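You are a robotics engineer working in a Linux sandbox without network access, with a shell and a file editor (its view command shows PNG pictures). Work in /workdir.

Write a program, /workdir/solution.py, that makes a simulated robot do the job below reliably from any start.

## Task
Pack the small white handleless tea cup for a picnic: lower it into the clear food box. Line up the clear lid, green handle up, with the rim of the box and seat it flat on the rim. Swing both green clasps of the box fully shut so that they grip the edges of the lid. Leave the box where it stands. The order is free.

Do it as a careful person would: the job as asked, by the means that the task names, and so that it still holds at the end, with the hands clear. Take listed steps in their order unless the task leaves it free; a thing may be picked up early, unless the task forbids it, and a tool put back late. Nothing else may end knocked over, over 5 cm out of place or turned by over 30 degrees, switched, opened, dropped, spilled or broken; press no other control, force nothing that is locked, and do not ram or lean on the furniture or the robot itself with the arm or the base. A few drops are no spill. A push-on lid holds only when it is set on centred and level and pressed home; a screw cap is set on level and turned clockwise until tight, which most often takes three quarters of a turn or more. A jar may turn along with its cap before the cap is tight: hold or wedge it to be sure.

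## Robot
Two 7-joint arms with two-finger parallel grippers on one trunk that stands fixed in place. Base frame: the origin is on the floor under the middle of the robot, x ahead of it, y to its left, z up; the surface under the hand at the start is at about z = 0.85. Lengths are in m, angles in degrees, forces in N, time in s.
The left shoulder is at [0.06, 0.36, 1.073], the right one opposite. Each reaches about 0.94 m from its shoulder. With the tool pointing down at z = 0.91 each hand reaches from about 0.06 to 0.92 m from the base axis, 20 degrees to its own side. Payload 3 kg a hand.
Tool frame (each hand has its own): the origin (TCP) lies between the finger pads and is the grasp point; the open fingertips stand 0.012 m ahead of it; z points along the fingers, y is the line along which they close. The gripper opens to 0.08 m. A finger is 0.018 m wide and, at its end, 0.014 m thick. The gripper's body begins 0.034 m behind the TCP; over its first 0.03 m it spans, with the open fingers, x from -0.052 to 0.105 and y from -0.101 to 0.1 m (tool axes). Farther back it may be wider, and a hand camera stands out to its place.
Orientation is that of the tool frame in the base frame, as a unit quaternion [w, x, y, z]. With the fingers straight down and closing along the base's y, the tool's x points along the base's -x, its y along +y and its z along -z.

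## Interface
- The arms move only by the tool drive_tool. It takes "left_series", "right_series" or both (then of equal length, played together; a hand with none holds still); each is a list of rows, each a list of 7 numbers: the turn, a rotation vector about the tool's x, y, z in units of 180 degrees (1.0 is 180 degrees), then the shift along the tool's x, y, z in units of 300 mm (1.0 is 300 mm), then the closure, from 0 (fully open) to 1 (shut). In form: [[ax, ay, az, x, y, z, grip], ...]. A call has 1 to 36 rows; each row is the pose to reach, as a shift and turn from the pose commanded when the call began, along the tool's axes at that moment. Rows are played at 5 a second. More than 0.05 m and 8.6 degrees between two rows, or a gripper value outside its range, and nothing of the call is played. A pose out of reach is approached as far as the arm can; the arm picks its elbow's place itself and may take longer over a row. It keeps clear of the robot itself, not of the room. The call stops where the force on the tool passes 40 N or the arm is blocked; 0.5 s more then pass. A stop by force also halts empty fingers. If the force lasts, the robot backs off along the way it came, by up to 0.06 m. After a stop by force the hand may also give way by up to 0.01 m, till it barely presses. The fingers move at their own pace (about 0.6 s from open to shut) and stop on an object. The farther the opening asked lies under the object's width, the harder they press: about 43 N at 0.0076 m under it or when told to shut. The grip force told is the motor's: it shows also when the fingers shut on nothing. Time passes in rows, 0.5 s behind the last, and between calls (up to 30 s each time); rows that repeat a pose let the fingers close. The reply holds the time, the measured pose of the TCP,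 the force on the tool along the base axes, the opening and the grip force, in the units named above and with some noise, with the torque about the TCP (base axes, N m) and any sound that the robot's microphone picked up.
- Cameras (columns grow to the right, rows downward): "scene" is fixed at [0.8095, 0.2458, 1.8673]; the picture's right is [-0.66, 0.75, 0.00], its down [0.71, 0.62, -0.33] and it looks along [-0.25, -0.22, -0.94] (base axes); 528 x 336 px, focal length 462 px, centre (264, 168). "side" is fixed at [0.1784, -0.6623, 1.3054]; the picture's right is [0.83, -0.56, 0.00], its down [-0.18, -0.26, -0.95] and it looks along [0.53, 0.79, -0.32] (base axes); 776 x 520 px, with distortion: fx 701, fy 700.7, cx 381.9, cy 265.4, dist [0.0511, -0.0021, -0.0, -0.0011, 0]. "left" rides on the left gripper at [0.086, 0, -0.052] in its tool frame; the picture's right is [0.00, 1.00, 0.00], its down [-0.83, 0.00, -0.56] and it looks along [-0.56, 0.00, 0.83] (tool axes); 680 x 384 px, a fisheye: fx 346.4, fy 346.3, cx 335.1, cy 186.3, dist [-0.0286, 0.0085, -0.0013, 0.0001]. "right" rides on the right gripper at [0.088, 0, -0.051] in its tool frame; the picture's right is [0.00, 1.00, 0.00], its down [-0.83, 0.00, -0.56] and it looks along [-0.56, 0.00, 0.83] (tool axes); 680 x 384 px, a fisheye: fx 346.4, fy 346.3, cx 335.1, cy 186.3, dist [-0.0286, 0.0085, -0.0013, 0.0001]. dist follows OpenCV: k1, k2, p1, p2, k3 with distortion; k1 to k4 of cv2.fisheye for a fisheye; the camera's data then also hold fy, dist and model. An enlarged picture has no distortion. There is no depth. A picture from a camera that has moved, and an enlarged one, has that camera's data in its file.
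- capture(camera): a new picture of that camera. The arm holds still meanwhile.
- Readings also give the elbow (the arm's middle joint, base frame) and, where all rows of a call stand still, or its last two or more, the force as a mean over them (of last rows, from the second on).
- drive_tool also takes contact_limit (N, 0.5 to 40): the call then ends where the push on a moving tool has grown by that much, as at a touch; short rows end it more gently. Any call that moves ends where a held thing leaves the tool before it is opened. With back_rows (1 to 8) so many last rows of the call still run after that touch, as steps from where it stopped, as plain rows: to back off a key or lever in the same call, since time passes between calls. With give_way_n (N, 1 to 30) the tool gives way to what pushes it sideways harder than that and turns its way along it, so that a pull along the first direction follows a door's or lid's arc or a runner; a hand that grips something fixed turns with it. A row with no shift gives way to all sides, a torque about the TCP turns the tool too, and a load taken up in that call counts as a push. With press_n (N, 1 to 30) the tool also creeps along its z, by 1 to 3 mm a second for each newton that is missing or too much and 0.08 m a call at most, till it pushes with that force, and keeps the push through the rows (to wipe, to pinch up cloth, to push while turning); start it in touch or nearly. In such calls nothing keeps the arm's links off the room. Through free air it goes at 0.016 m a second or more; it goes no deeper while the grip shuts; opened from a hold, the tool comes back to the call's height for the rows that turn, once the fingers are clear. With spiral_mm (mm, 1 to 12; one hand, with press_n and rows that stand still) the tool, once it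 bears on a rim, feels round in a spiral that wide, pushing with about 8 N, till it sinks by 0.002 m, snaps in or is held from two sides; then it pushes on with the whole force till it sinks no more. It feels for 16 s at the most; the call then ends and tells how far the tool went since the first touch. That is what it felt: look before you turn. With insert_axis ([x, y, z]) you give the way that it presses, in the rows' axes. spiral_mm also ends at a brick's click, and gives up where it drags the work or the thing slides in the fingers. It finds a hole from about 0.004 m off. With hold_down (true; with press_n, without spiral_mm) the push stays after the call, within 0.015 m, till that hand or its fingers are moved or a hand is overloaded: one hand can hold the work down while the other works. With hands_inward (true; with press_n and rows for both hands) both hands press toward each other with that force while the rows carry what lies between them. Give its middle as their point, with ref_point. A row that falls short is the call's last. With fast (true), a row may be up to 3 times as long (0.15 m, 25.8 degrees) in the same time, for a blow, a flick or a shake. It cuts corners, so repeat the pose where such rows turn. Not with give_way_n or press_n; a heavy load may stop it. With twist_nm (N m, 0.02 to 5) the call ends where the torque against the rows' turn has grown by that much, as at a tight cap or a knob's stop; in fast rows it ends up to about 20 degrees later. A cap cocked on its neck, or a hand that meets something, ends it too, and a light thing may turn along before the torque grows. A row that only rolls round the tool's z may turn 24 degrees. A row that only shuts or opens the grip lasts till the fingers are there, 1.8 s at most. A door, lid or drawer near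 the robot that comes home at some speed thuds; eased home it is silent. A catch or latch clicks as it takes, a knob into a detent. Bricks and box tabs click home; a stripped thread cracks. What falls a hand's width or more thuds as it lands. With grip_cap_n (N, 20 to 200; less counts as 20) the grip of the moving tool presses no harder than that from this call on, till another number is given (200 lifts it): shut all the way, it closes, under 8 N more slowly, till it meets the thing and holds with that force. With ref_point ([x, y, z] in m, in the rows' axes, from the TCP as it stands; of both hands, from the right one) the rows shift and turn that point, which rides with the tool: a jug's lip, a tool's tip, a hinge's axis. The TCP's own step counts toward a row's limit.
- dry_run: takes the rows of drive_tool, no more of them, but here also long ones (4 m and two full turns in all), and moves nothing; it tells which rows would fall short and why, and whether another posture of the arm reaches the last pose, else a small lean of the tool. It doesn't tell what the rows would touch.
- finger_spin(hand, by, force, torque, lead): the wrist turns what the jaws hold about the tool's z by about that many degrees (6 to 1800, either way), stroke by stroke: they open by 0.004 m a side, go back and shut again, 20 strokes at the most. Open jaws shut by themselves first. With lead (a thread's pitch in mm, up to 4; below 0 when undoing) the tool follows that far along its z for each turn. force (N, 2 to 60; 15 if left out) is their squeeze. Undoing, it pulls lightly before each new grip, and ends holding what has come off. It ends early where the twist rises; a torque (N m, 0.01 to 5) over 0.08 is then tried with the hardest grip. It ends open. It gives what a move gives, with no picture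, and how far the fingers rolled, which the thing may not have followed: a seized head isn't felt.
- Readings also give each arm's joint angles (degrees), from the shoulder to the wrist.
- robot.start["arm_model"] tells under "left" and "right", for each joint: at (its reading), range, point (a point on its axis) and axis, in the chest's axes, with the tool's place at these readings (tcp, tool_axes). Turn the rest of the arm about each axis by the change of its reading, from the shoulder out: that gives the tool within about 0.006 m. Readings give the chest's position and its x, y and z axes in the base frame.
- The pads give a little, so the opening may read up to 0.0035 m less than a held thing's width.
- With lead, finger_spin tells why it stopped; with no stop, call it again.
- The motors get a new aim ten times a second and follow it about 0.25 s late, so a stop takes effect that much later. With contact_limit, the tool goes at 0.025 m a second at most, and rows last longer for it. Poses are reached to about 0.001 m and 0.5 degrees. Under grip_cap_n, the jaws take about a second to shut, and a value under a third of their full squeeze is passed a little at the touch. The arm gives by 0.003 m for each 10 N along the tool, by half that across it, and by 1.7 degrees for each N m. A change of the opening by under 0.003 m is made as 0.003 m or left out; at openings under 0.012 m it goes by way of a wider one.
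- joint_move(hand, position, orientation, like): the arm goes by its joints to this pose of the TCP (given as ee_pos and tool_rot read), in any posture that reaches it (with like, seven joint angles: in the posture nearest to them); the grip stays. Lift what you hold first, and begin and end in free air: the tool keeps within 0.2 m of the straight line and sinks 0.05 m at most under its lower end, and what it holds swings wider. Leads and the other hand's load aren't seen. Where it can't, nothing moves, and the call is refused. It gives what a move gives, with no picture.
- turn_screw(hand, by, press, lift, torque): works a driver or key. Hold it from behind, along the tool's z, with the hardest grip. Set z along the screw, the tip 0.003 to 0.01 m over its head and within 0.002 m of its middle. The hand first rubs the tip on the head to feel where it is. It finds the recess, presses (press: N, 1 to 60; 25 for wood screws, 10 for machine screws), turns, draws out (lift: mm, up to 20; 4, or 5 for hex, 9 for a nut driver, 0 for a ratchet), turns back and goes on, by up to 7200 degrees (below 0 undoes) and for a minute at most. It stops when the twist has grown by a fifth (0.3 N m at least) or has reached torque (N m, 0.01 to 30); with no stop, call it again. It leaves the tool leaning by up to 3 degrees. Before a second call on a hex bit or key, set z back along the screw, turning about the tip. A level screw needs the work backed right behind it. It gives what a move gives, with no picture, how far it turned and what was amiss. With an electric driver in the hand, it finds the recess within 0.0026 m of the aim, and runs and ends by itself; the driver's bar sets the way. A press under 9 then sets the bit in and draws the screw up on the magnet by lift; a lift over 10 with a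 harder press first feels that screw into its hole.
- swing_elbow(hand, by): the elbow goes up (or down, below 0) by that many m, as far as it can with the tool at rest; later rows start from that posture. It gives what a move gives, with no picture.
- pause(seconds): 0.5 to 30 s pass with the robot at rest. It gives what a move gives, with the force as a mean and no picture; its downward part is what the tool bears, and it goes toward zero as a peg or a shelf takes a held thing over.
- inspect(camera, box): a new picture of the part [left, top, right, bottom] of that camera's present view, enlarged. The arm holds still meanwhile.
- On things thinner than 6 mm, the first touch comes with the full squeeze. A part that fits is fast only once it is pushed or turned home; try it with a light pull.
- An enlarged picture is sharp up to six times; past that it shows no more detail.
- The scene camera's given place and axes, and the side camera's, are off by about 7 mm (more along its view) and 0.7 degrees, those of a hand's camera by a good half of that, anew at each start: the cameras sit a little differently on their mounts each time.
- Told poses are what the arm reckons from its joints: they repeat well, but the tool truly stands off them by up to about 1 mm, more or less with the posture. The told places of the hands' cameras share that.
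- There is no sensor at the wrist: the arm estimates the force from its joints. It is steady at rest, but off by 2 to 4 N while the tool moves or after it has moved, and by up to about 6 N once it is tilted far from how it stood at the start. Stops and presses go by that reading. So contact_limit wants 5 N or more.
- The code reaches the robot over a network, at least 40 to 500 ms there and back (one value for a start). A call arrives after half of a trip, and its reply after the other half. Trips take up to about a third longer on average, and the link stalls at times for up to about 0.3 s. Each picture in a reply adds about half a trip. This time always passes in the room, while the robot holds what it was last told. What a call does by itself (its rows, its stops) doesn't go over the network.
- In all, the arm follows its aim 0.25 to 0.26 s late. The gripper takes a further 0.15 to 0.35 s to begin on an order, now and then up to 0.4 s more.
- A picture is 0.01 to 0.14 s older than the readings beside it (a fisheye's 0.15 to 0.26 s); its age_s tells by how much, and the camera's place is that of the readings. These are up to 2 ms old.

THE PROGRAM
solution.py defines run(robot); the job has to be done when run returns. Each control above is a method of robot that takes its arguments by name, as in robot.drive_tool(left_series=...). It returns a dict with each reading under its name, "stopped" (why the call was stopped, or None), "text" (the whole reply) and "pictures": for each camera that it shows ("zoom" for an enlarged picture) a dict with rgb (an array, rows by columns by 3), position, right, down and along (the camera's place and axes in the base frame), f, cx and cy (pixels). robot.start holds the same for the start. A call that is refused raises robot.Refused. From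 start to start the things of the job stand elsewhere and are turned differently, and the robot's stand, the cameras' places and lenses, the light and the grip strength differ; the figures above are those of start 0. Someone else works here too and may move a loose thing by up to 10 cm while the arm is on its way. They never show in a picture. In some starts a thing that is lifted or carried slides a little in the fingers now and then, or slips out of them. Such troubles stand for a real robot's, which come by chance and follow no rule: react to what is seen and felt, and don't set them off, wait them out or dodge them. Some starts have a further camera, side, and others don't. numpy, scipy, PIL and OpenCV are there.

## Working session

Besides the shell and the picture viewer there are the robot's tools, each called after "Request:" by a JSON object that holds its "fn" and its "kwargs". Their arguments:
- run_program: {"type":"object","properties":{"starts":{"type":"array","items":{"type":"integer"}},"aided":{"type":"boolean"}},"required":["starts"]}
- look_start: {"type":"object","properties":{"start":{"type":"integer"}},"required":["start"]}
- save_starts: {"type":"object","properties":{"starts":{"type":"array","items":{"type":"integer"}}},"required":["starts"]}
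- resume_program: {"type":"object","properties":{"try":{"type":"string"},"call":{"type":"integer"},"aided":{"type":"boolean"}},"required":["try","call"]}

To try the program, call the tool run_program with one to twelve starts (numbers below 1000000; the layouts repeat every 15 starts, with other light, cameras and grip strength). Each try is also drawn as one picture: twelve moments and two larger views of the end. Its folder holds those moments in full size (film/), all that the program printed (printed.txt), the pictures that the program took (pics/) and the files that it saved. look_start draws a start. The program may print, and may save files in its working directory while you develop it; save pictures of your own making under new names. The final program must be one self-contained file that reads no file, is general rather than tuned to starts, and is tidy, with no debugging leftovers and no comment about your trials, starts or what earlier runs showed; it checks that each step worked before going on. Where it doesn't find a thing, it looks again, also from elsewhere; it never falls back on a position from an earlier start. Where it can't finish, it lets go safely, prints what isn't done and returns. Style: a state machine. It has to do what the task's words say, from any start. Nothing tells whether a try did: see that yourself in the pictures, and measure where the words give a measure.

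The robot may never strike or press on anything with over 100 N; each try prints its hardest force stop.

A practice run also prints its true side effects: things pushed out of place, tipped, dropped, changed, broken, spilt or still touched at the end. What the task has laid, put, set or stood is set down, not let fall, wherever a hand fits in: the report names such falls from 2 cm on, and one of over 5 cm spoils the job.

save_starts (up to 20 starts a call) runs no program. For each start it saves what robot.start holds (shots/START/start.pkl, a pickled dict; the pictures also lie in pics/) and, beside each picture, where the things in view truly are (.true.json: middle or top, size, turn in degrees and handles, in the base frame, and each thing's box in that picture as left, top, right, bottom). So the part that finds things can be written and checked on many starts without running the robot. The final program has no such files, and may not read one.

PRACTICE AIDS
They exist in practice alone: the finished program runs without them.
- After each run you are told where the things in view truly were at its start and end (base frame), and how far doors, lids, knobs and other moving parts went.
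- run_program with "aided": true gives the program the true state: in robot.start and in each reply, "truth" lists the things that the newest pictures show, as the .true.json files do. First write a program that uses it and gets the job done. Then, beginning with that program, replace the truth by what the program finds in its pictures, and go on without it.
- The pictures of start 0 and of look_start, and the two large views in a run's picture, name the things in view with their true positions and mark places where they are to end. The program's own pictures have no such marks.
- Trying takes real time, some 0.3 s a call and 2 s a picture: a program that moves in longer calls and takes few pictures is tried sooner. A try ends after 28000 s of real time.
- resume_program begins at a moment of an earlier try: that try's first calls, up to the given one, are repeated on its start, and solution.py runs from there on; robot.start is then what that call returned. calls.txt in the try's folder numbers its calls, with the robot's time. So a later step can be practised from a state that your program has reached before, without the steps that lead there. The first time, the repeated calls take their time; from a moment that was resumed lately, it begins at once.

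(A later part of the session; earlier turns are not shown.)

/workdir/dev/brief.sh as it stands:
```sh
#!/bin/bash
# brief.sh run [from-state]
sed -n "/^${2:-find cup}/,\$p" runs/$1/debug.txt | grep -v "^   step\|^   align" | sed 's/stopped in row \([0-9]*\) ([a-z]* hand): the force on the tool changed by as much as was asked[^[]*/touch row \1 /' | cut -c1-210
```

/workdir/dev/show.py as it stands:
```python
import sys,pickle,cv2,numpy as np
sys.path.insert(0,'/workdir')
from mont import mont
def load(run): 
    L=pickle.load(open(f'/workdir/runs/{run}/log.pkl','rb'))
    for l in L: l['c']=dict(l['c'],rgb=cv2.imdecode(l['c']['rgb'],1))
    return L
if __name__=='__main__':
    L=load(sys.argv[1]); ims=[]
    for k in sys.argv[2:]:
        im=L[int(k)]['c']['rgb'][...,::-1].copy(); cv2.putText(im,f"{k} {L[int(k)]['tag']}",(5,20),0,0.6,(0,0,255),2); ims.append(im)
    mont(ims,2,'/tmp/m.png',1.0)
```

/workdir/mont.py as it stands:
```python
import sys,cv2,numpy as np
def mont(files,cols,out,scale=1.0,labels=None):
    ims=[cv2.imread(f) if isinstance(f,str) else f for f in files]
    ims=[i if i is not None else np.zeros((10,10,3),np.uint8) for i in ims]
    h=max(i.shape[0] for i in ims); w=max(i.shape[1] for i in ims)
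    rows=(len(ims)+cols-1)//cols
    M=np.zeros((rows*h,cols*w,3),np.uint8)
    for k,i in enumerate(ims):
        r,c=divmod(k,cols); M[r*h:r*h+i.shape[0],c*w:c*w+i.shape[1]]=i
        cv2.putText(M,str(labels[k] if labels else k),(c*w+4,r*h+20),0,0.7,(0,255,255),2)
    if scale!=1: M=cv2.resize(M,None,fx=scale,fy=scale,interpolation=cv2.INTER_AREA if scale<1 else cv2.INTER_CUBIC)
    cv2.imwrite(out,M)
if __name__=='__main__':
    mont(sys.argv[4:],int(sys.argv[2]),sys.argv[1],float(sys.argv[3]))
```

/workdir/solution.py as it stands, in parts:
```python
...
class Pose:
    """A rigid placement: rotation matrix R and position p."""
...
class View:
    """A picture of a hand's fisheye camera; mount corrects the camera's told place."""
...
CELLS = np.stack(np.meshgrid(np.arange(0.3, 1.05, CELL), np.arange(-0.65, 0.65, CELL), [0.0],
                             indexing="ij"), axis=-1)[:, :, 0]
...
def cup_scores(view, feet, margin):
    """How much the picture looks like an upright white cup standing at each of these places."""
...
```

Request:
{"fn": "run_program", "kwargs": {"starts": [14,15,16,17,18,20,21,23,24,25,26,29], "aided": true}}

```text
start 14: the program ran to its end; ended at 250 s after 149 calls; force stops 0; side effects: none; picture: runs/026_start14/film.png
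truly, at the start (base frame, m): small tea cup middle [0.702, 0.219, 0.885], turned -101.0 degrees; clear food box middle [0.663, 0.003, 0.891], turned -70.0 degrees; clear box lid middle [0.619, -0.24, 0.869], turned -94.0 degrees; clear box top [0.663, 0.003, 0.933], turned -70.0 degrees; green box clasp middle [0.76, 0.037, 0.913], turned to 100.0 degrees (shut 0.0, open 150.0); green box clasp middle [0.566, -0.032, 0.913], turned to 100.0 degrees (shut 0.0, open 150.0)
truly, at the end (base frame, m): small tea cup middle [0.659, 0.002, 0.889], turned 175.0 degrees; clear food box middle [0.659, 0.001, 0.891], turned -70.0 degrees; clear box lid middle [0.659, 0.001, 0.947], turned -70.0 degrees; clear box top [0.659, 0.001, 0.933], turned -70.0 degrees; green box clasp middle [0.74, 0.031, 0.932], turned to 0.0 degrees (shut 0.0, open 150.0); green box clasp middle [0.578, -0.028, 0.932], turned to 0.1 degrees (shut 0.0, open 150.0)
truly, parts that move: green box clasp turns from 0 (shut) to 150 (open) degrees: 100 at the start, 100 to 100.1 on the way, 100.1 at the end; green box clasp turns from 0 (shut) to 150 (open) degrees: 100 at the start, 100 to 100.1 on the way, 100.1 at the end; top drawer unit drawer slides from 0 (shut) to 663 (open) mm: 0 at the start, 0 to 0 on the way, 0 at the end; kettle switch turns from 0 (shut) to 14 (open) degrees: 0 at the start, 0 to 0 on the way, 0 at the end; second drawer unit drawer slides from 0 (shut) to 663 (open) mm: 0 at the start, 0 to 0 on the way, 0 at the end; green box clasp turns from 0 (shut) to 150 (open) degrees: 100 at the start, 100 to 100.1 on the way, 100.1 at the end; green box clasp turns from 0 (shut) to 150 (open) degrees: 100.1 at the start, 100.1 to 100.1 on the way, 100.1 at the end; green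 box clasp turns from 0 (shut) to 150 (open) degrees: 100.1 at the start, 100.1 to 100.1 on the way, 100.1 at the end
The cup is packed, the lid is seated and both clasps are shut.

start 15: the program ran to its end; ended at 217 s after 130 calls; force stops 0; side effects: none; picture: runs/026_start15/film.png
truly, at the start (base frame, m): small tea cup middle [0.676, 0.275, 0.885], turned 34.0 degrees; clear food box middle [0.642, 0.108, 0.891], turned 165.0 degrees; clear box lid middle [0.685, -0.167, 0.869], turned -177.0 degrees; clear box top [0.642, 0.108, 0.933], turned 165.0 degrees; green box clasp middle [0.615, 0.009, 0.913], turned to 100.0 degrees (shut 0.0, open 150.0); green box clasp middle [0.669, 0.207, 0.913], turned to 100.0 degrees (shut 0.0, open 150.0)
truly, at the end (base frame, m): small tea cup middle [0.641, 0.111, 0.889], turned -11.0 degrees; clear food box middle [0.642, 0.109, 0.891], turned 165.0 degrees; clear box lid middle [0.642, 0.109, 0.947], turned 165.0 degrees; clear box top [0.642, 0.109, 0.933], turned 165.0 degrees; green box clasp middle [0.62, 0.026, 0.932], turned to 0.1 degrees (shut 0.0, open 150.0); green box clasp middle [0.664, 0.192, 0.932], turned to 0.0 degrees (shut 0.0, open 150.0)
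truly, parts that move: green box clasp turns from 0 (shut) to 150 (open) degrees: 100 at the start, 100 to 100 on the way, 100 at the end; green box clasp turns from 0 (shut) to 150 (open) degrees: 100 at the start, 100 to 100 on the way, 100 at the end; top drawer unit drawer slides from 0 (shut) to 663 (open) mm: 0 at the start, 0 to 0 on the way, 0 at the end; kettle switch turns from 0 (shut) to 14 (open) degrees: 0 at the start, 0 to 0 on the way, 0 at the end; second drawer unit drawer slides from 0 (shut) to 663 (open) mm: 0 at the start, 0 to 0 on the way, 0 at the end; green box clasp turns from 0 (shut) to 150 (open) degrees: 100 at the start, 100 to 100 on the way, 100 at the end; green box clasp turns from 0 (shut) to 150 (open) degrees: 100.1 at the start, 100.1 to 100.1 on the way, 100.1 at the end; green box clasp turns from 0 (shut) to 150 (open) degrees: 53.6 at the start, 0.1 to 53.6 on the way, 0.1 at the end
The cup is packed, the lid is seated and both clasps are shut.

start 16: the program ran to its end; ended at 205 s after 137 calls; force stops 0; side effects: none; picture: runs/026_start16/film.png
truly, at the start (base frame, m): small tea cup middle [0.574, 0.367, 0.885], turned -90.0 degrees; clear food box middle [0.561, 0.079, 0.891], turned 179.0 degrees; clear box lid middle [0.572, -0.207, 0.869], turned -11.0 degrees; clear box top [0.561, 0.079, 0.933], turned 179.0 degrees; green box clasp middle [0.559, -0.024, 0.913], turned to 100.0 degrees (shut 0.0, open 150.0); green box clasp middle [0.563, 0.182, 0.913], turned to 100.0 degrees (shut 0.0, open 150.0)
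truly, at the end (base frame, m): small tea cup middle [0.562, 0.082, 0.889], turned -92.0 degrees; clear food box middle [0.561, 0.08, 0.891], turned 179.0 degrees; clear box lid middle [0.561, 0.08, 0.947], turned -1.0 degrees; clear box top [0.561, 0.08, 0.933], turned 179.0 degrees; green box clasp middle [0.559, -0.006, 0.932], turned to 0.1 degrees (shut 0.0, open 150.0); green box clasp middle [0.563, 0.166, 0.932], turned to 0.0 degrees (shut 0.0, open 150.0)
truly, parts that move: green box clasp turns from 0 (shut) to 150 (open) degrees: 100 at the start, 100 to 100.1 on the way, 100.1 at the end; green box clasp turns from 0 (shut) to 150 (open) degrees: 100 at the start, 100 to 100.1 on the way, 100.1 at the end; top drawer unit drawer slides from 0 (shut) to 663 (open) mm: 0 at the start, 0 to 0 on the way, 0 at the end; right pot cupboard door turns from 0 (shut) to 108 (open) degrees: 0 at the start, 0 to 0 on the way, 0 at the end; second drawer unit drawer slides from 0 (shut) to 663 (open) mm: 0 at the start, 0 to 0 on the way, 0 at the end; green box clasp turns from 0 (shut) to 150 (open) degrees: 100.1 at the start, 100.1 to 100.1 on the way, 100.1 at the end; green box clasp turns from 0 (shut) to 150 (open) degrees: 57.2 at the start, 0.1 to 57.2 on the way, 0.1 at the end; green box clasp turns from 0 (shut) to 150 (open) degrees: 57.8 at the start, 0.1 to 57.8 on the way, 0.1 at the end
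The cup is packed, the lid is seated and both clasps are shut.

start 17: the program ran to its end; ended at 194 s after 111 calls; force stops 0; side effects: none; picture: runs/026_start17/film.png
truly, at the start (base frame, m): small tea cup middle [0.58, 0.189, 0.885], turned 139.0 degrees; clear food box middle [0.603, 0.021, 0.891], turned -163.0 degrees; clear box lid middle [0.669, -0.186, 0.869], turned -171.0 degrees; clear box top [0.603, 0.021, 0.933], turned -163.0 degrees; green box clasp middle [0.633, -0.077, 0.913], turned to 100.0 degrees (shut 0.0, open 150.0); green box clasp middle [0.573, 0.119, 0.913], turned to 100.0 degrees (shut 0.0, open 150.0)
truly, at the end (base frame, m): small tea cup middle [0.58, 0.189, 0.885], turned 139.0 degrees; clear food box middle [0.603, 0.021, 0.891], turned -163.0 degrees; clear box lid middle [0.669, -0.186, 0.869], turned -171.0 degrees; clear box top [0.603, 0.021, 0.933], turned -163.0 degrees; green box clasp middle [0.633, -0.077, 0.913], turned to 100.0 degrees (shut 0.0, open 150.0); green box clasp middle [0.573, 0.119, 0.913], turned to 100.0 degrees (shut 0.0, open 150.0)
truly, parts that move: green box clasp turns from 0 (shut) to 150 (open) degrees: 100 at the start, 100 to 100 on the way, 100 at the end; green box clasp turns from 0 (shut) to 150 (open) degrees: 100 at the start, 100 to 100 on the way, 100 at the end; top drawer unit drawer slides from 0 (shut) to 663 (open) mm: 0 at the start, 0 to 0 on the way, 0 at the end
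pick cup: the cup is not where it was
pick cup: the cup is not where it was
pick cup: the cup is not where it was
pick cup: the cup is not where it was
pick cup: the cup is not where it was
pick cup: the cup is not where it was
pick cup: the cup is not where it was
pick cup: the cup is not where it was
pick cup: the cup is not where it was
Giving up at 'find cup'. Not done: cup, lid and clasps.

start 18: the program ran to its end; ended at 204 s after 136 calls; force stops 0; side effects: none; picture: runs/026_start18/film.png
truly, at the start (base frame, m): small tea cup middle [0.591, 0.328, 0.885], turned 176.0 degrees; clear food box middle [0.621, 0.183, 0.891], turned 161.0 degrees; clear box lid middle [0.616, -0.102, 0.869], turned -106.0 degrees; clear box top [0.621, 0.183, 0.933], turned 161.0 degrees; green box clasp middle [0.587, 0.086, 0.913], turned to 100.0 degrees (shut 0.0, open 150.0); green box clasp middle [0.655, 0.28, 0.913], turned to 100.0 degrees (shut 0.0, open 150.0)
truly, at the end (base frame, m): small tea cup middle [0.621, 0.185, 0.889], turned -174.0 degrees; clear food box middle [0.621, 0.183, 0.891], turned 161.0 degrees; clear box lid middle [0.622, 0.183, 0.947], turned 161.0 degrees; clear box top [0.621, 0.183, 0.933], turned 161.0 degrees; green box clasp middle [0.593, 0.102, 0.932], turned to 0.1 degrees (shut 0.0, open 150.0); green box clasp middle [0.65, 0.265, 0.932], turned to -0.0 degrees (shut 0.0, open 150.0)
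truly, parts that move: green box clasp turns from 0 (shut) to 150 (open) degrees: 100 at the start, 100 to 100 on the way, 100 at the end; green box clasp turns from 0 (shut) to 150 (open) degrees: 100 at the start, -0 to 100 on the way, -0 at the end; top drawer unit drawer slides from 0 (shut) to 663 (open) mm: 0 at the start, 0 to 0 on the way, 0 at the end; second drawer unit drawer slides from 0 (shut) to 663 (open) mm: 0 at the start, 0 to 0 on the way, 0 at the end; green box clasp turns from 0 (shut) to 150 (open) degrees: 100.1 at the start, 100.1 to 100.1 on the way, 100.1 at the end; green box clasp turns from 0 (shut) to 150 (open) degrees: 56.6 at the start, 56.6 to 56.6 on the way, 56.6 at the end; green box clasp turns from 0 (shut) to 150 (open) degrees: 12.7 at the start, -0 to 12.7 on the way, -0 at the end; green box clasp turns from 0 (shut) to 150 (open) degrees: 56.7 at the start, 0.1 to 56.7 on the way, 0.1 at the end
The cup is packed, the lid is seated and both clasps are shut.

start 20: the program ran to its end; ended at 208 s after 130 calls; force stops 0; side effects: none; picture: runs/026_start20/film.png
truly, at the start (base frame, m): small tea cup middle [0.73, 0.152, 0.885], turned -30.0 degrees; clear food box middle [0.616, -0.002, 0.891], turned 179.0 degrees; clear box lid middle [0.59, -0.241, 0.869], turned 39.0 degrees; clear box top [0.616, -0.002, 0.933], turned 179.0 degrees; green box clasp middle [0.614, -0.105, 0.913], turned to 100.0 degrees (shut 0.0, open 150.0); green box clasp middle [0.618, 0.101, 0.913], turned to 100.0 degrees (shut 0.0, open 150.0); plastic board middle [0.87, 0.38, 0.855], turned -88.0 degrees; mug middle [0.86, 0.13, 0.897], turned 110.0 degrees
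truly, at the end (base frame, m): small tea cup middle [0.615, -0.003, 0.889], turned 118.0 degrees; clear food box middle [0.617, -0.004, 0.891], turned 179.0 degrees; clear box lid middle [0.617, -0.004, 0.947], turned -1.0 degrees; clear box top [0.617, -0.004, 0.933], turned 179.0 degrees; green box clasp middle [0.615, -0.09, 0.932], turned to 0.1 degrees (shut 0.0, open 150.0); green box clasp middle [0.618, 0.083, 0.932], turned to 0.0 degrees (shut 0.0, open 150.0)
truly, parts that move: green box clasp turns from 0 (shut) to 150 (open) degrees: 100 at the start, 100 to 100 on the way, 100 at the end; green box clasp turns from 0 (shut) to 150 (open) degrees: 100 at the start, 100 to 100 on the way, 100 at the end; top drawer unit drawer slides from 0 (shut) to 663 (open) mm: 0 at the start, 0 to 0 on the way, 0 at the end; second drawer unit drawer slides from 0 (shut) to 663 (open) mm: 0 at the start, 0 to 0 on the way, 0 at the end; green box clasp turns from 0 (shut) to 150 (open) degrees: 100 at the start, 100 to 100 on the way, 100 at the end; green box clasp turns from 0 (shut) to 150 (open) degrees: 100.1 at the start, 100.1 to 100.1 on the way, 100.1 at the end; green box clasp turns from 0 (shut) to 150 (open) degrees: 57.9 at the start, 57.9 to 57.9 on the way, 57.9 at the end; green box clasp turns from 0 (shut) to 150 (open) degrees: 100.1 at the start, 100.1 to 100.1 on the way, 100.1 at the end
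The cup is packed, the lid is seated and both clasps are shut.

start 21: the program ran to its end; ended at 228 s after 134 calls; force stops 0; side effects: none; picture: runs/026_start21/film.png
truly, at the start (base frame, m): small tea cup middle [0.531, 0.29, 0.885], turned -38.0 degrees; clear food box middle [0.616, 0.077, 0.891], turned -140.0 degrees; clear box lid middle [0.526, -0.147, 0.869], turned -3.0 degrees; clear box top [0.616, 0.077, 0.933], turned -140.0 degrees; green box clasp middle [0.682, -0.002, 0.913], turned to 100.0 degrees (shut 0.0, open 150.0); green box clasp middle [0.55, 0.156, 0.913], turned to 100.0 degrees (shut 0.0, open 150.0)
truly, at the end (base frame, m): small tea cup middle [0.618, 0.078, 0.889], turned -178.0 degrees; clear food box middle [0.617, 0.077, 0.891], turned -140.0 degrees; clear box lid middle [0.617, 0.077, 0.947], turned 40.0 degrees; clear box top [0.617, 0.077, 0.933], turned -140.0 degrees; green box clasp middle [0.672, 0.011, 0.932], turned to -0.0 degrees (shut 0.0, open 150.0); green box clasp middle [0.562, 0.143, 0.932], turned to 0.0 degrees (shut 0.0, open 150.0)
truly, parts that move: green box clasp turns from 0 (shut) to 150 (open) degrees: 100 at the start, -0 to 100.1 on the way, -0 at the end; green box clasp turns from 0 (shut) to 150 (open) degrees: 100 at the start, 100 to 100.1 on the way, 100.1 at the end; top drawer unit drawer slides from 0 (shut) to 663 (open) mm: 0 at the start, 0 to 0 on the way, 0 at the end; right pot cupboard door turns from 0 (shut) to 108 (open) degrees: 0 at the start, 0 to 0 on the way, 0 at the end; second drawer unit drawer slides from 0 (shut) to 663 (open) mm: 0 at the start, 0 to 0 on the way, 0 at the end; green box clasp turns from 0 (shut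) to 150 (open) degrees: 61.5 at the start, -0 to 61.5 on the way, -0 at the end; green box clasp turns from 0 (shut) to 150 (open) degrees: 100.1 at the start, 100.1 to 100.1 on the way, 100.1 at the end; green box clasp turns from 0 (shut) to 150 (open) degrees: 55.9 at the start, 55.9 to 55.9 on the way, 55.9 at the end
The cup is packed, the lid is seated and both clasps are shut.

start 23: the program ran to its end; ended at 194 s after 134 calls; force stops 0; side effects: none; picture: runs/026_start23/film.png
truly, at the start (base frame, m): small tea cup middle [0.591, 0.225, 0.885], turned 143.0 degrees; clear food box middle [0.555, 0.062, 0.891], turned -110.0 degrees; clear box lid middle [0.618, -0.209, 0.869], turned -136.0 degrees; clear box top [0.555, 0.062, 0.933], turned -110.0 degrees; green box clasp middle [0.652, 0.027, 0.913], turned to 100.0 degrees (shut 0.0, open 150.0); green box clasp middle [0.459, 0.097, 0.913], turned to 100.0 degrees (shut 0.0, open 150.0); mug middle [0.81, 0.13, 0.897], turned 110.0 degrees; plastic board middle [0.82, 0.38, 0.855], turned -88.0 degrees
truly, at the end (base frame, m): small tea cup middle [0.556, 0.062, 0.889], turned 33.0 degrees; clear food box middle [0.555, 0.061, 0.891], turned -110.0 degrees; clear box lid middle [0.555, 0.06, 0.947], turned -110.0 degrees; clear box top [0.555, 0.061, 0.933], turned -110.0 degrees; green box clasp middle [0.636, 0.031, 0.932], turned to 0.0 degrees (shut 0.0, open 150.0); green box clasp middle [0.474, 0.09, 0.932], turned to 0.1 degrees (shut 0.0, open 150.0)
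truly, parts that move: green box clasp turns from 0 (shut) to 150 (open) degrees: 100 at the start, 0 to 100 on the way, 0 at the end; green box clasp turns from 0 (shut) to 150 (open) degrees: 100 at the start, 100 to 100 on the way, 100 at the end; top drawer unit drawer slides from 0 (shut) to 663 (open) mm: 0 at the start, 0 to 0 on the way, 0 at the end; second drawer unit drawer slides from 0 (shut) to 663 (open) mm: 0 at the start, 0 to 0 on the way, 0 at the end; green box clasp turns from 0 (shut) to 150 (open) degrees: 61.6 at the start, 0.1 to 61.6 on the way, 0.1 at the end; green box clasp turns from 0 (shut) to 150 (open) degrees: 100.1 at the start, 100.1 to 100.1 on the way, 100.1 at the end; green box clasp turns from 0 (shut) to 150 (open) degrees: 100.1 at the start, 100.1 to 100.1 on the way, 100.1 at the end; green box clasp turns from 0 (shut) to 150 (open) degrees: 61.6 at the start, 61.6 to 61.6 on the way, 61.6 at the end
The cup is packed, the lid is seated and both clasps are shut.

start 24: the program ran to its end; ended at 211 s after 131 calls; force stops 0; side effects: none; picture: runs/026_start24/film.png
truly, at the start (base frame, m): small tea cup middle [0.57, 0.176, 0.885], turned 121.0 degrees; clear food box middle [0.694, 0.009, 0.891], turned -3.0 degrees; clear box lid middle [0.677, -0.22, 0.869], turned 74.0 degrees; clear box top [0.694, 0.009, 0.933], turned -3.0 degrees; green box clasp middle [0.7, 0.111, 0.913], turned to 100.0 degrees (shut 0.0, open 150.0); green box clasp middle [0.688, -0.094, 0.913], turned to 100.0 degrees (shut 0.0, open 150.0)
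truly, at the end (base frame, m): small tea cup middle [0.696, 0.008, 0.889], turned 118.0 degrees; clear food box middle [0.694, 0.007, 0.891], turned -3.0 degrees; clear box lid middle [0.694, 0.007, 0.947], turned -3.0 degrees; clear box top [0.694, 0.007, 0.933], turned -3.0 degrees; green box clasp middle [0.698, 0.093, 0.932], turned to 0.0 degrees (shut 0.0, open 150.0); green box clasp middle [0.689, -0.079, 0.932], turned to 0.1 degrees (shut 0.0, open 150.0)
truly, parts that move: green box clasp turns from 0 (shut) to 150 (open) degrees: 100 at the start, 100 to 100 on the way, 100 at the end; green box clasp turns from 0 (shut) to 150 (open) degrees: 100 at the start, 100 to 100 on the way, 100 at the end; top drawer unit drawer slides from 0 (shut) to 663 (open) mm: 0 at the start, 0 to 0 on the way, 0 at the end; second drawer unit drawer slides from 0 (shut) to 663 (open) mm: 0 at the start, 0 to 0 on the way, 0 at the end; green box clasp turns from 0 (shut) to 150 (open) degrees: 64.1 at the start, 64.1 to 64.1 on the way, 64.1 at the end; green box clasp turns from 0 (shut) to 150 (open) degrees: 100.1 at the start, 100.1 to 100.1 on the way, 100.1 at the end; green box clasp turns from 0 (shut) to 150 (open) degrees: 17.5 at the start, 0.1 to 17.5 on the way, 0.1 at the end; green box clasp turns from 0 (shut) to 150 (open) degrees: 100.1 at the start, 100.1 to 100.1 on the way, 100.1 at the end
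The cup is packed, the lid is seated and both clasps are shut.

start 25: the program ran to its end; ended at 195 s after 126 calls; force stops 0; side effects: none; picture: runs/026_start25/film.png
truly, at the start (base frame, m): small tea cup middle [0.51, 0.259, 0.885], turned 66.0 degrees; clear food box middle [0.561, -0.029, 0.891], turned -179.0 degrees; clear box lid middle [0.635, -0.249, 0.869], turned -52.0 degrees; clear box top [0.561, -0.029, 0.933], turned -179.0 degrees; green box clasp middle [0.563, -0.132, 0.913], turned to 100.0 degrees (shut 0.0, open 150.0); green box clasp middle [0.559, 0.074, 0.913], turned to 100.0 degrees (shut 0.0, open 150.0); mug middle [0.81, 0.18, 0.897], turned 110.0 degrees
truly, at the end (base frame, m): small tea cup middle [0.562, -0.03, 0.889], turned 66.0 degrees; clear food box middle [0.561, -0.031, 0.891], turned -179.0 degrees; clear box lid middle [0.561, -0.031, 0.947], turned 1.0 degrees; clear box top [0.561, -0.031, 0.933], turned -179.0 degrees; green box clasp middle [0.563, -0.117, 0.932], turned to 0.0 degrees (shut 0.0, open 150.0); green box clasp middle [0.56, 0.056, 0.932], turned to -0.0 degrees (shut 0.0, open 150.0)
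truly, parts that move: green box clasp turns from 0 (shut) to 150 (open) degrees: 100 at the start, 0 to 100 on the way, 0 at the end; green box clasp turns from 0 (shut) to 150 (open) degrees: 100 at the start, 100 to 100 on the way, 100 at the end; top drawer unit drawer slides from 0 (shut) to 663 (open) mm: 0 at the start, 0 to 0 on the way, 0 at the end; right pot cupboard door turns from 0 (shut) to 108 (open) degrees: 0 at the start, 0 to 0 on the way, 0 at the end; second drawer unit drawer slides from 0 (shut) to 663 (open) mm: 0 at the start, 0 to 0 on the way, 0 at the end; green box clasp turns from 0 (shut) to 150 (open) degrees: 55.2 at the start, 55.2 to 55.2 on the way, 55.2 at the end; green box clasp turns from 0 (shut) to 150 (open) degrees: 100.1 at the start, 100.1 to 100.1 on the way, 100.1 at the end; green box clasp turns from 0 (shut) to 150 (open) degrees: 10.8 at the start, 0.1 to 10.8 on the way, 0.1 at the end
The cup is packed, the lid is seated and both clasps are shut.

start 26: the program ran to its end; ended at 222 s after 137 calls; force stops 0; side effects: none; picture: runs/026_start26/film.png
truly, at the start (base frame, m): small tea cup middle [0.759, 0.262, 0.885], turned 114.0 degrees; clear food box middle [0.663, 0.109, 0.891], turned 130.0 degrees; clear box lid middle [0.751, -0.249, 0.869], turned 37.0 degrees; clear box top [0.663, 0.109, 0.933], turned 130.0 degrees; green box clasp middle [0.585, 0.043, 0.913], turned to 100.0 degrees (shut 0.0, open 150.0); green box clasp middle [0.741, 0.175, 0.913], turned to 100.0 degrees (shut 0.0, open 150.0)
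truly, at the end (base frame, m): small tea cup middle [0.664, 0.107, 0.889], turned -159.0 degrees; clear food box middle [0.663, 0.109, 0.891], turned 131.0 degrees; clear box lid middle [0.663, 0.108, 0.947], turned -49.0 degrees; clear box top [0.663, 0.109, 0.933], turned 131.0 degrees; green box clasp middle [0.597, 0.053, 0.932], turned to 0.1 degrees (shut 0.0, open 150.0); green box clasp middle [0.728, 0.165, 0.932], turned to 0.0 degrees (shut 0.0, open 150.0)
truly, parts that move: green box clasp turns from 0 (shut) to 150 (open) degrees: 100 at the start, 0.1 to 100 on the way, 0.1 at the end; green box clasp turns from 0 (shut) to 150 (open) degrees: 100 at the start, 0 to 100 on the way, 0 at the end; top drawer unit drawer slides from 0 (shut) to 663 (open) mm: 0 at the start, 0 to 0 on the way, 0 at the end; kettle switch turns from 0 (shut) to 14 (open) degrees: 0 at the start, 0 to 0 on the way, 0 at the end; second drawer unit drawer slides from 0 (shut) to 663 (open) mm: 0 at the start, 0 to 0 on the way, 0 at the end; green box clasp turns from 0 (shut) to 150 (open) degrees: 100.1 at the start, 100.1 to 100.1 on the way, 100.1 at the end; green box clasp turns from 0 (shut) to 150 (open) degrees: 55.2 at the start, 0.1 to 55.2 on the way, 0.1 at the end; green box clasp turns from 0 (shut) to 150 (open) degrees: 58 at the start, 58 to 58 on the way, 58 at the end
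The cup is packed, the lid is seated and both clasps are shut.

start 29: the program ran to its end; ended at 216 s after 130 calls; force stops 0; side effects: none; picture: runs/026_start29/film.png
truly, at the start (base frame, m): small tea cup middle [0.702, 0.219, 0.885], turned -101.0 degrees; clear food box middle [0.663, 0.003, 0.891], turned -70.0 degrees; clear box lid middle [0.619, -0.24, 0.869], turned -94.0 degrees; clear box top [0.663, 0.003, 0.933], turned -70.0 degrees; green box clasp middle [0.76, 0.037, 0.913], turned to 100.0 degrees (shut 0.0, open 150.0); green box clasp middle [0.566, -0.032, 0.913], turned to 100.0 degrees (shut 0.0, open 150.0); mug middle [0.86, 0.18, 0.897], turned 110.0 degrees
truly, at the end (base frame, m): small tea cup middle [0.658, 0.002, 0.889], turned 174.0 degrees; clear food box middle [0.658, 0.0, 0.891], turned -70.0 degrees; clear box lid middle [0.658, 0.0, 0.947], turned -70.0 degrees; clear box top [0.658, 0.0, 0.933], turned -70.0 degrees; green box clasp middle [0.739, 0.03, 0.932], turned to 0.0 degrees (shut 0.0, open 150.0); green box clasp middle [0.577, -0.029, 0.932], turned to 0.1 degrees (shut 0.0, open 150.0)
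truly, parts that move: green box clasp turns from 0 (shut) to 150 (open) degrees: 100 at the start, 100 to 100 on the way, 100 at the end; green box clasp turns from 0 (shut) to 150 (open) degrees: 100 at the start, 100 to 100 on the way, 100 at the end; top drawer unit drawer slides from 0 (shut) to 663 (open) mm: 0 at the start, 0 to 0 on the way, 0 at the end; kettle switch turns from 0 (shut) to 14 (open) degrees: 0 at the start, 0 to 0 on the way, 0 at the end; second drawer unit drawer slides from 0 (shut) to 663 (open) mm: 0 at the start, 0 to 0 on the way, 0 at the end; green box clasp turns from 0 (shut) to 150 (open) degrees: 100 at the start, 100 to 100 on the way, 100 at the end; green box clasp turns from 0 (shut) to 150 (open) degrees: 100 at the start, 100 to 100 on the way, 100 at the end; green box clasp turns from 0 (shut) to 150 (open) degrees: 100.1 at the start, 100.1 to 100.1 on the way, 100.1 at the end
The cup is packed, the lid is seated and both clasps are shut.
```

```bash
cd /workdir; dev/brief.sh 026_start17 "calibrate" | head -50; python3 dev/show.py 026_start17 9 10 11 12
```

```text
calibrate 5.1
  look#1 right t 10.8  cup [0.58, 0.189, 0.885] 139.0 0; box [0.603, 0.021, 0.891] -163.0 0; lid [0.669, -0.186, 0.869] -171.0 0; c 100.0; c 100.0;
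   fit box q 0.84 green 1.00 [599.3  24.3 853.9] yaw 107.37 tilt 0.54 moved [ 2.4  0.4 -1.3]
  look#2 right t 14.7  cup [0.58, 0.189, 0.885] 139.0 0; box [0.603, 0.021, 0.891] -163.0 0; lid [0.669, -0.186, 0.869] -171.0 0; c 100.0; c 100.0;
   fit box q 0.81 green 1.00 [598.1  21.7 855.2] yaw 107.30 tilt 0.86 moved [ 1.2 -2.3  0. ]
  look#3 right t 18.6  cup [0.58, 0.189, 0.885] 139.0 0; box [0.603, 0.021, 0.891] -163.0 0; lid [0.669, -0.186, 0.869] -171.0 0; c 100.0; c 100.0;
   fit box q 0.79 green 0.50 [598.5  17.5 851.6] yaw 107.64 tilt 0.34 moved [ 1.6 -6.4 -3.6]
  look#4 right t 22.4  cup [0.58, 0.189, 0.885] 139.0 0; box [0.603, 0.021, 0.891] -163.0 0; lid [0.669, -0.186, 0.869] -171.0 0; c 100.0; c 100.0;
   fit box q 0.83 green 0.83 [601.5  16.7 853.5] yaw 107.36 tilt 0.26 moved [ 4.6 -7.2 -1.7]
   calib right [-0.3 -0.5  5.4] [-0.4 -0.3 -0. ] [602.9  21.  850. ] 107.22624465234026 q 0.79
  look#5 left t 32.8  cup [0.58, 0.189, 0.885] 139.0 0; box [0.603, 0.021, 0.891] -163.0 0; lid [0.669, -0.186, 0.869] -171.0 0; c 100.0; c 100.0;
   fit box q 0.86 green 1.00 [598.2  21.5 853.6] yaw 107.51 tilt 0.68 moved [-4.7  0.6  3.6]
  look#6 left t 36.5  cup [0.58, 0.189, 0.885] 139.0 0; box [0.603, 0.021, 0.891] -163.0 0; lid [0.669, -0.186, 0.869] -171.0 0; c 100.0; c 100.0;
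   fit box q 0.87 green 1.00 [599.6  23.9 854.2] yaw 107.23 tilt 0.68 moved [-3.3  3.   4.2]
  look#7 left t 40.5  cup [0.58, 0.189, 0.885] 139.0 0; box [0.603, 0.021, 0.891] -163.0 0; lid [0.669, -0.186, 0.869] -171.0 0; c 100.0; c 100.0;
   fit box q 0.69 green 0.49 [601.4  26.1 850.9] yaw 107.26 tilt 0.13 moved [-1.5  5.1  0.9]
  look#8 left t 44.3  cup [0.58, 0.189, 0.885] 139.0 0; box [0.603, 0.021, 0.891] -163.0 0; lid [0.669, -0.186, 0.869] -171.0 0; c 100.0; c 100.0;
   fit box q 0.74 green 1.00 [605.2  25.6 853.2] yaw 107.46 tilt 0.87 moved [2.2 4.7 3.2]
   calib left [0.2 0.3 4.9] [-0.2 -0.4  0.4] [602.9  22.2 849.8] 106.80477868621792 q 0.71
find cup 44.3
  look#9 left t 49.4  cup [0.58, 0.189, 0.885] 139.0 0; box [0.603, 0.021, 0.891] -163.0 0; lid [0.669, -0.186, 0.869] -171.0 0; c 100.0; c 100.0;
   cup 1.50 [580.  190.  849.8]
pick cup 49.4
   chose left cost 0.06 strain 0.06 spare 0.145 twist [-57, -57, -86] yaw -120 lean 0 []
  look#10 left t 58.7  cup [0.58, 0.189, 0.885] 139.0 0; box [0.603, 0.021, 0.891] -163.0 0; lid [0.669, -0.186, 0.869] -171.0 0; c 100.0; c 100.0;
   cup 0.72 [580.  190.  849.8]
find cup 60.5
  look#11 left t 65.5  cup [0.58, 0.189, 0.885] 139.0 0; box [0.603, 0.021, 0.891] -163.0 0; lid [0.669, -0.186, 0.869] -171.0 0; c 100.0; c 100.0;
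   cup 1.49 [580.  190.  849.8]
pick cup 65.5
   chose left cost 0.06 strain 0.06 spare 0.145 twist [-57, -57, -86] yaw -120 lean 0 []
  look#12 left t 74.5  cup [0.58, 0.189, 0.885] 139.0 0; box [0.603, 0.021, 0.891] -163.0 0; lid [0.669, -0.186, 0.869] -171.0 0; c 100.0; c 100.0;
   cup 0.68 [580.  190.  849.8]
find cup 76.3
  look#13 left t 81.3  cup [0.58, 0.189, 0.885] 139.0 0; box [0.603, 0.021, 0.891] -163.0 0; lid [0.669, -0.186, 0.869] -171.0 0; c 100.0; c 100.0;
   cup 1.50 [580.  190.  849.8]
pick cup 81.3
   chose left cost 0.06 strain 0.06 spare 0.145 twist [-57, -57, -86] yaw -120 lean 0 []
  look#14 left t 90.6  cup [0.58, 0.189, 0.885] 139.0 0; box [0.603, 0.021, 0.891] -163.0 0; lid [0.669, -0.186, 0.869] -171.0 0; c 100.0; c 100.0;
   cup 0.73 [580.  190.  849.8]
find cup 92.4
  look#15 left t 97.6  cup [0.58, 0.189, 0.885] 139.0 0; box [0.603, 0.021, 0.891] -163.0 0; lid [0.669, -0.186, 0.869] -171.0 0; c 100.0; c 100.0;
   cup 1.50 [580.  190.  849.8]
pick cup 97.6
   chose left cost 0.06 strain 0.06 spare 0.145 twist [-57, -57, -86] yaw -120 lean 0 []
  look#16 left t 106.5  cup [0.58, 0.189, 0.885] 139.0 0; box [0.603, 0.021, 0.891] -163.0 0; lid [0.669, -0.186, 0.869] -171.0 0; c 100.0; c 100.0;
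   cup 0.67 [580.  190.  849.8]
find cup 108.4
  look#17 left t 113.4  cup [0.58, 0.189, 0.885] 139.0 0; box [0.603, 0.021, 0.891] -163.0 0; lid [0.669, -0.186, 0.869] -171.0 0; c 100.0; c 100.0;
   cup 1.50 [580.  190.  849.8]
```

View /tmp/m.png

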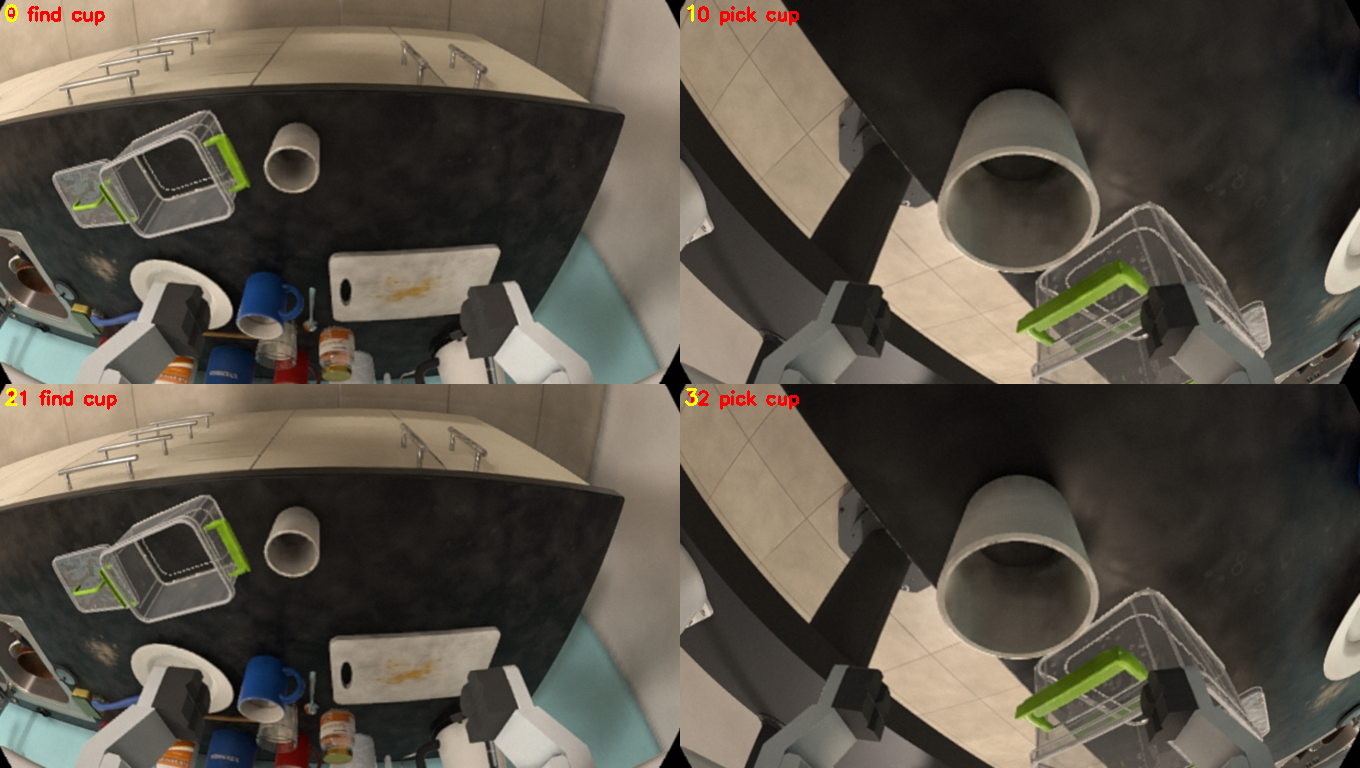

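```bash
cd /workdir && cat dev/t_q.py | head -40; cat > dev/t_cup.py <<'EOF'
import sys,glob,os
sys.path.insert(0,'/workdir'); sys.path.insert(0,'/workdir/dev')
from show import load
import solution as S, numpy as np
S.DBG=lambda *a: None
def view(l): return S.View(l['c'],S.Pose(*l['mount']))
def best(v,foot,near=None,within=0,excl=None):
    feet=S.CELLS[::2,::2].reshape(-1,3)+S.Z*foot
    if near is not None: feet=feet[np.linalg.norm((feet-near)[:,:2],axis=1)<within]
    if excl is not None: feet=feet[np.linalg.norm((feet-excl)[:,:2],axis=1)>0.03]
    sc=np.concatenate([S.cup_scores(v,feet[k:k+8000],0.004) for k in range(0,len(feet),8000)])
    return sc.max(),feet[np.argmax(sc)]
res={}
for run in sorted(glob.glob('/workdir/runs/02[346]_*')):
    r=os.path.basename(run); L=load(r); done=set()
    for i,l in enumerate(L):
        T={t['name']:t for t in l['truth'] or []}
        if 'small tea cup' not in T or l['tag'] in done: continue
        cup=np.array(T['small tea cup']['centre']); 
        if cup[2]>0.9: continue
        if l['tag']=='pick cup':
            v=view(l); s,p=best(v,0.85,cup,0.015); res.setdefault('pick true',[]).append((round(s,2),r,i))
            res.setdefault('pick false',[]).append((round(best(v,0.85,cup,0.1,cup)[0],2),r,i))
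        elif l['tag']=='find cup':
            v=view(l); s,p=best(v,0.85,cup,0.015); res.setdefault('find true',[]).append((round(s,2),r,i))
            res.setdefault('find false',[]).append((round(best(v,0.85,excl=cup)[0],2),r,i))
        elif l['tag']=='check cup' and l['w']>0.07:
            v=view(l); s,p=best(v,0.854,cup,0.015); res.setdefault('check true',[]).append((round(s,2),r,i))
        elif l['tag']=='calibrate':
            v=view(l); s,p=best(v,0.854,np.array(T['clear food box']['centre']),0.054); res.setdefault('check false',[]).append((round(s,2),r,i)); continue
        done.add(l['tag'])
for k,v in res.items():
    v.sort(reverse='false' in k); print(k,len(v),[(float(a),b,c) for a,b,c in v[:6]], 'median',v[len(v)//2][0])
EOF
cd /tmp && python3 /workdir/dev/t_cup.py
```

```text
# quality of true fits and of false fits on logged pictures
import sys; sys.path.insert(0,'/workdir'); sys.path.insert(0,'/workdir/dev')
import solution as S, numpy as np, collections
from show import load
S.DBG=lambda *a:None
rng=np.random.default_rng(0)
T=collections.defaultdict(list); F=collections.defaultdict(list)
def rawfit(v,shape,pose,spread):
    q=[]; orig=S.Match.quality
    def spy(self): r=orig(self); q.append(r); return 1
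    S.Match.quality=spy; p=S.fit(v,shape,pose,spread); S.Match.quality=orig
    return p,q[-1]
for run in sys.argv[1:]:
  for k,l in enumerate(load(run)):
    t={x['name']:x for x in l['truth'] or []}
    if l['tag'] in ('find box','calibrate','shut clasp','find cup','pick cup'): continue
    v=S.View(l['c'],S.Pose(*l['mount'])); jobs=[]
    if 'clear food box' in t and l['tag'] in ('check box','place cup','check cup','seat lid'):
        b=t['clear food box']; jobs.append(('box',S.COVERED_BOX if l['tag']=='check box' else S.BOX,S.Pose.level([*b['centre'][:2],0.85],b['yaw']+90),S.STANDING))
    if 'clear box lid' in t and l['tag'] in ('find lid','pick lid','seat lid') and t['clear box lid']['tilt']<3:
        b=t['clear box lid']; jobs.append(('lid',S.LID,S.Pose.level(np.array(b['centre'])-S.Z*0.019,b['yaw']+90),S.LOOSE))
    for name,shape,pose,spread in jobs:
        p,q=rawfit(v,shape,pose,spread); T[l['tag'],name].append((round(q,2),))
        a=rng.uniform(0,360) if rng.random()<0.5 else pose.yaw+rng.choice([0,180]); d=rng.uniform(0.02,0.05)
        p2,q=rawfit(v,shape,pose.shifted(S.heading(a)*d),spread)
        if np.linalg.norm(p2.p-pose.p)>0.005: F[l['tag'],name].append(round(q,2))
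for k in T: print(k,'true',sorted(float(x[0]) for x in T[k])[:8],'false',sorted(map(float,F[k]))[-8:])
check false 232 [(0.5, '026_start21', 1), (0.5, '023_start6', 5), (0.47999998927116394, '024_start8', 4), (0.4699999988079071, '023_start7', 8), (0.46000000834465027, '026_start18', 6), (0.46000000834465027, '026_start15', 3)] median 0.31
find true 29 [(1.0099999904632568, '024_start11', 9), (1.0499999523162842, '023_start5', 9), (1.1200000047683716, '026_start18', 9), (1.159999966621399, '026_start26', 9), (1.190000057220459, '024_start12', 9), (1.2000000476837158, '024_start8', 9)] median 1.33
find false 29 [(0.5699999928474426, '024_start19', 9), (0.5600000023841858, '024_start22', 9), (0.5600000023841858, '023_start4', 9), (0.550000011920929, '026_start21', 9), (0.550000011920929, '026_start20', 9), (0.550000011920929, '024_start8', 9)] median 0.49
pick true 29 [(0.49000000953674316, '023_start2', 10), (0.75, '026_start17', 10), (1.0099999904632568, '023_start4', 10), (1.059999942779541, '023_start1', 10), (1.1299999952316284, '024_start8', 10), (1.1299999952316284, '026_start16', 10)] median 1.25
pick false 29 [(0.3400000035762787, '026_start23', 10), (0.3400000035762787, '023_start4', 10), (0.33000001311302185, '026_start29', 10), (0.33000001311302185, '024_start19', 10), (0.3199999928474426, '024_start13', 10), (0.3100000023841858, '026_start17', 10)] median 0.26
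check true 27 [(0.9900000095367432, '026_start16', 12), (1.0, '023_start1', 12), (1.0099999904632568, '024_start19', 12), (1.0099999904632568, '024_start22', 12), (1.0099999904632568, '026_start23', 12), (1.0299999713897705, '026_start21', 12)] median 1.15
```

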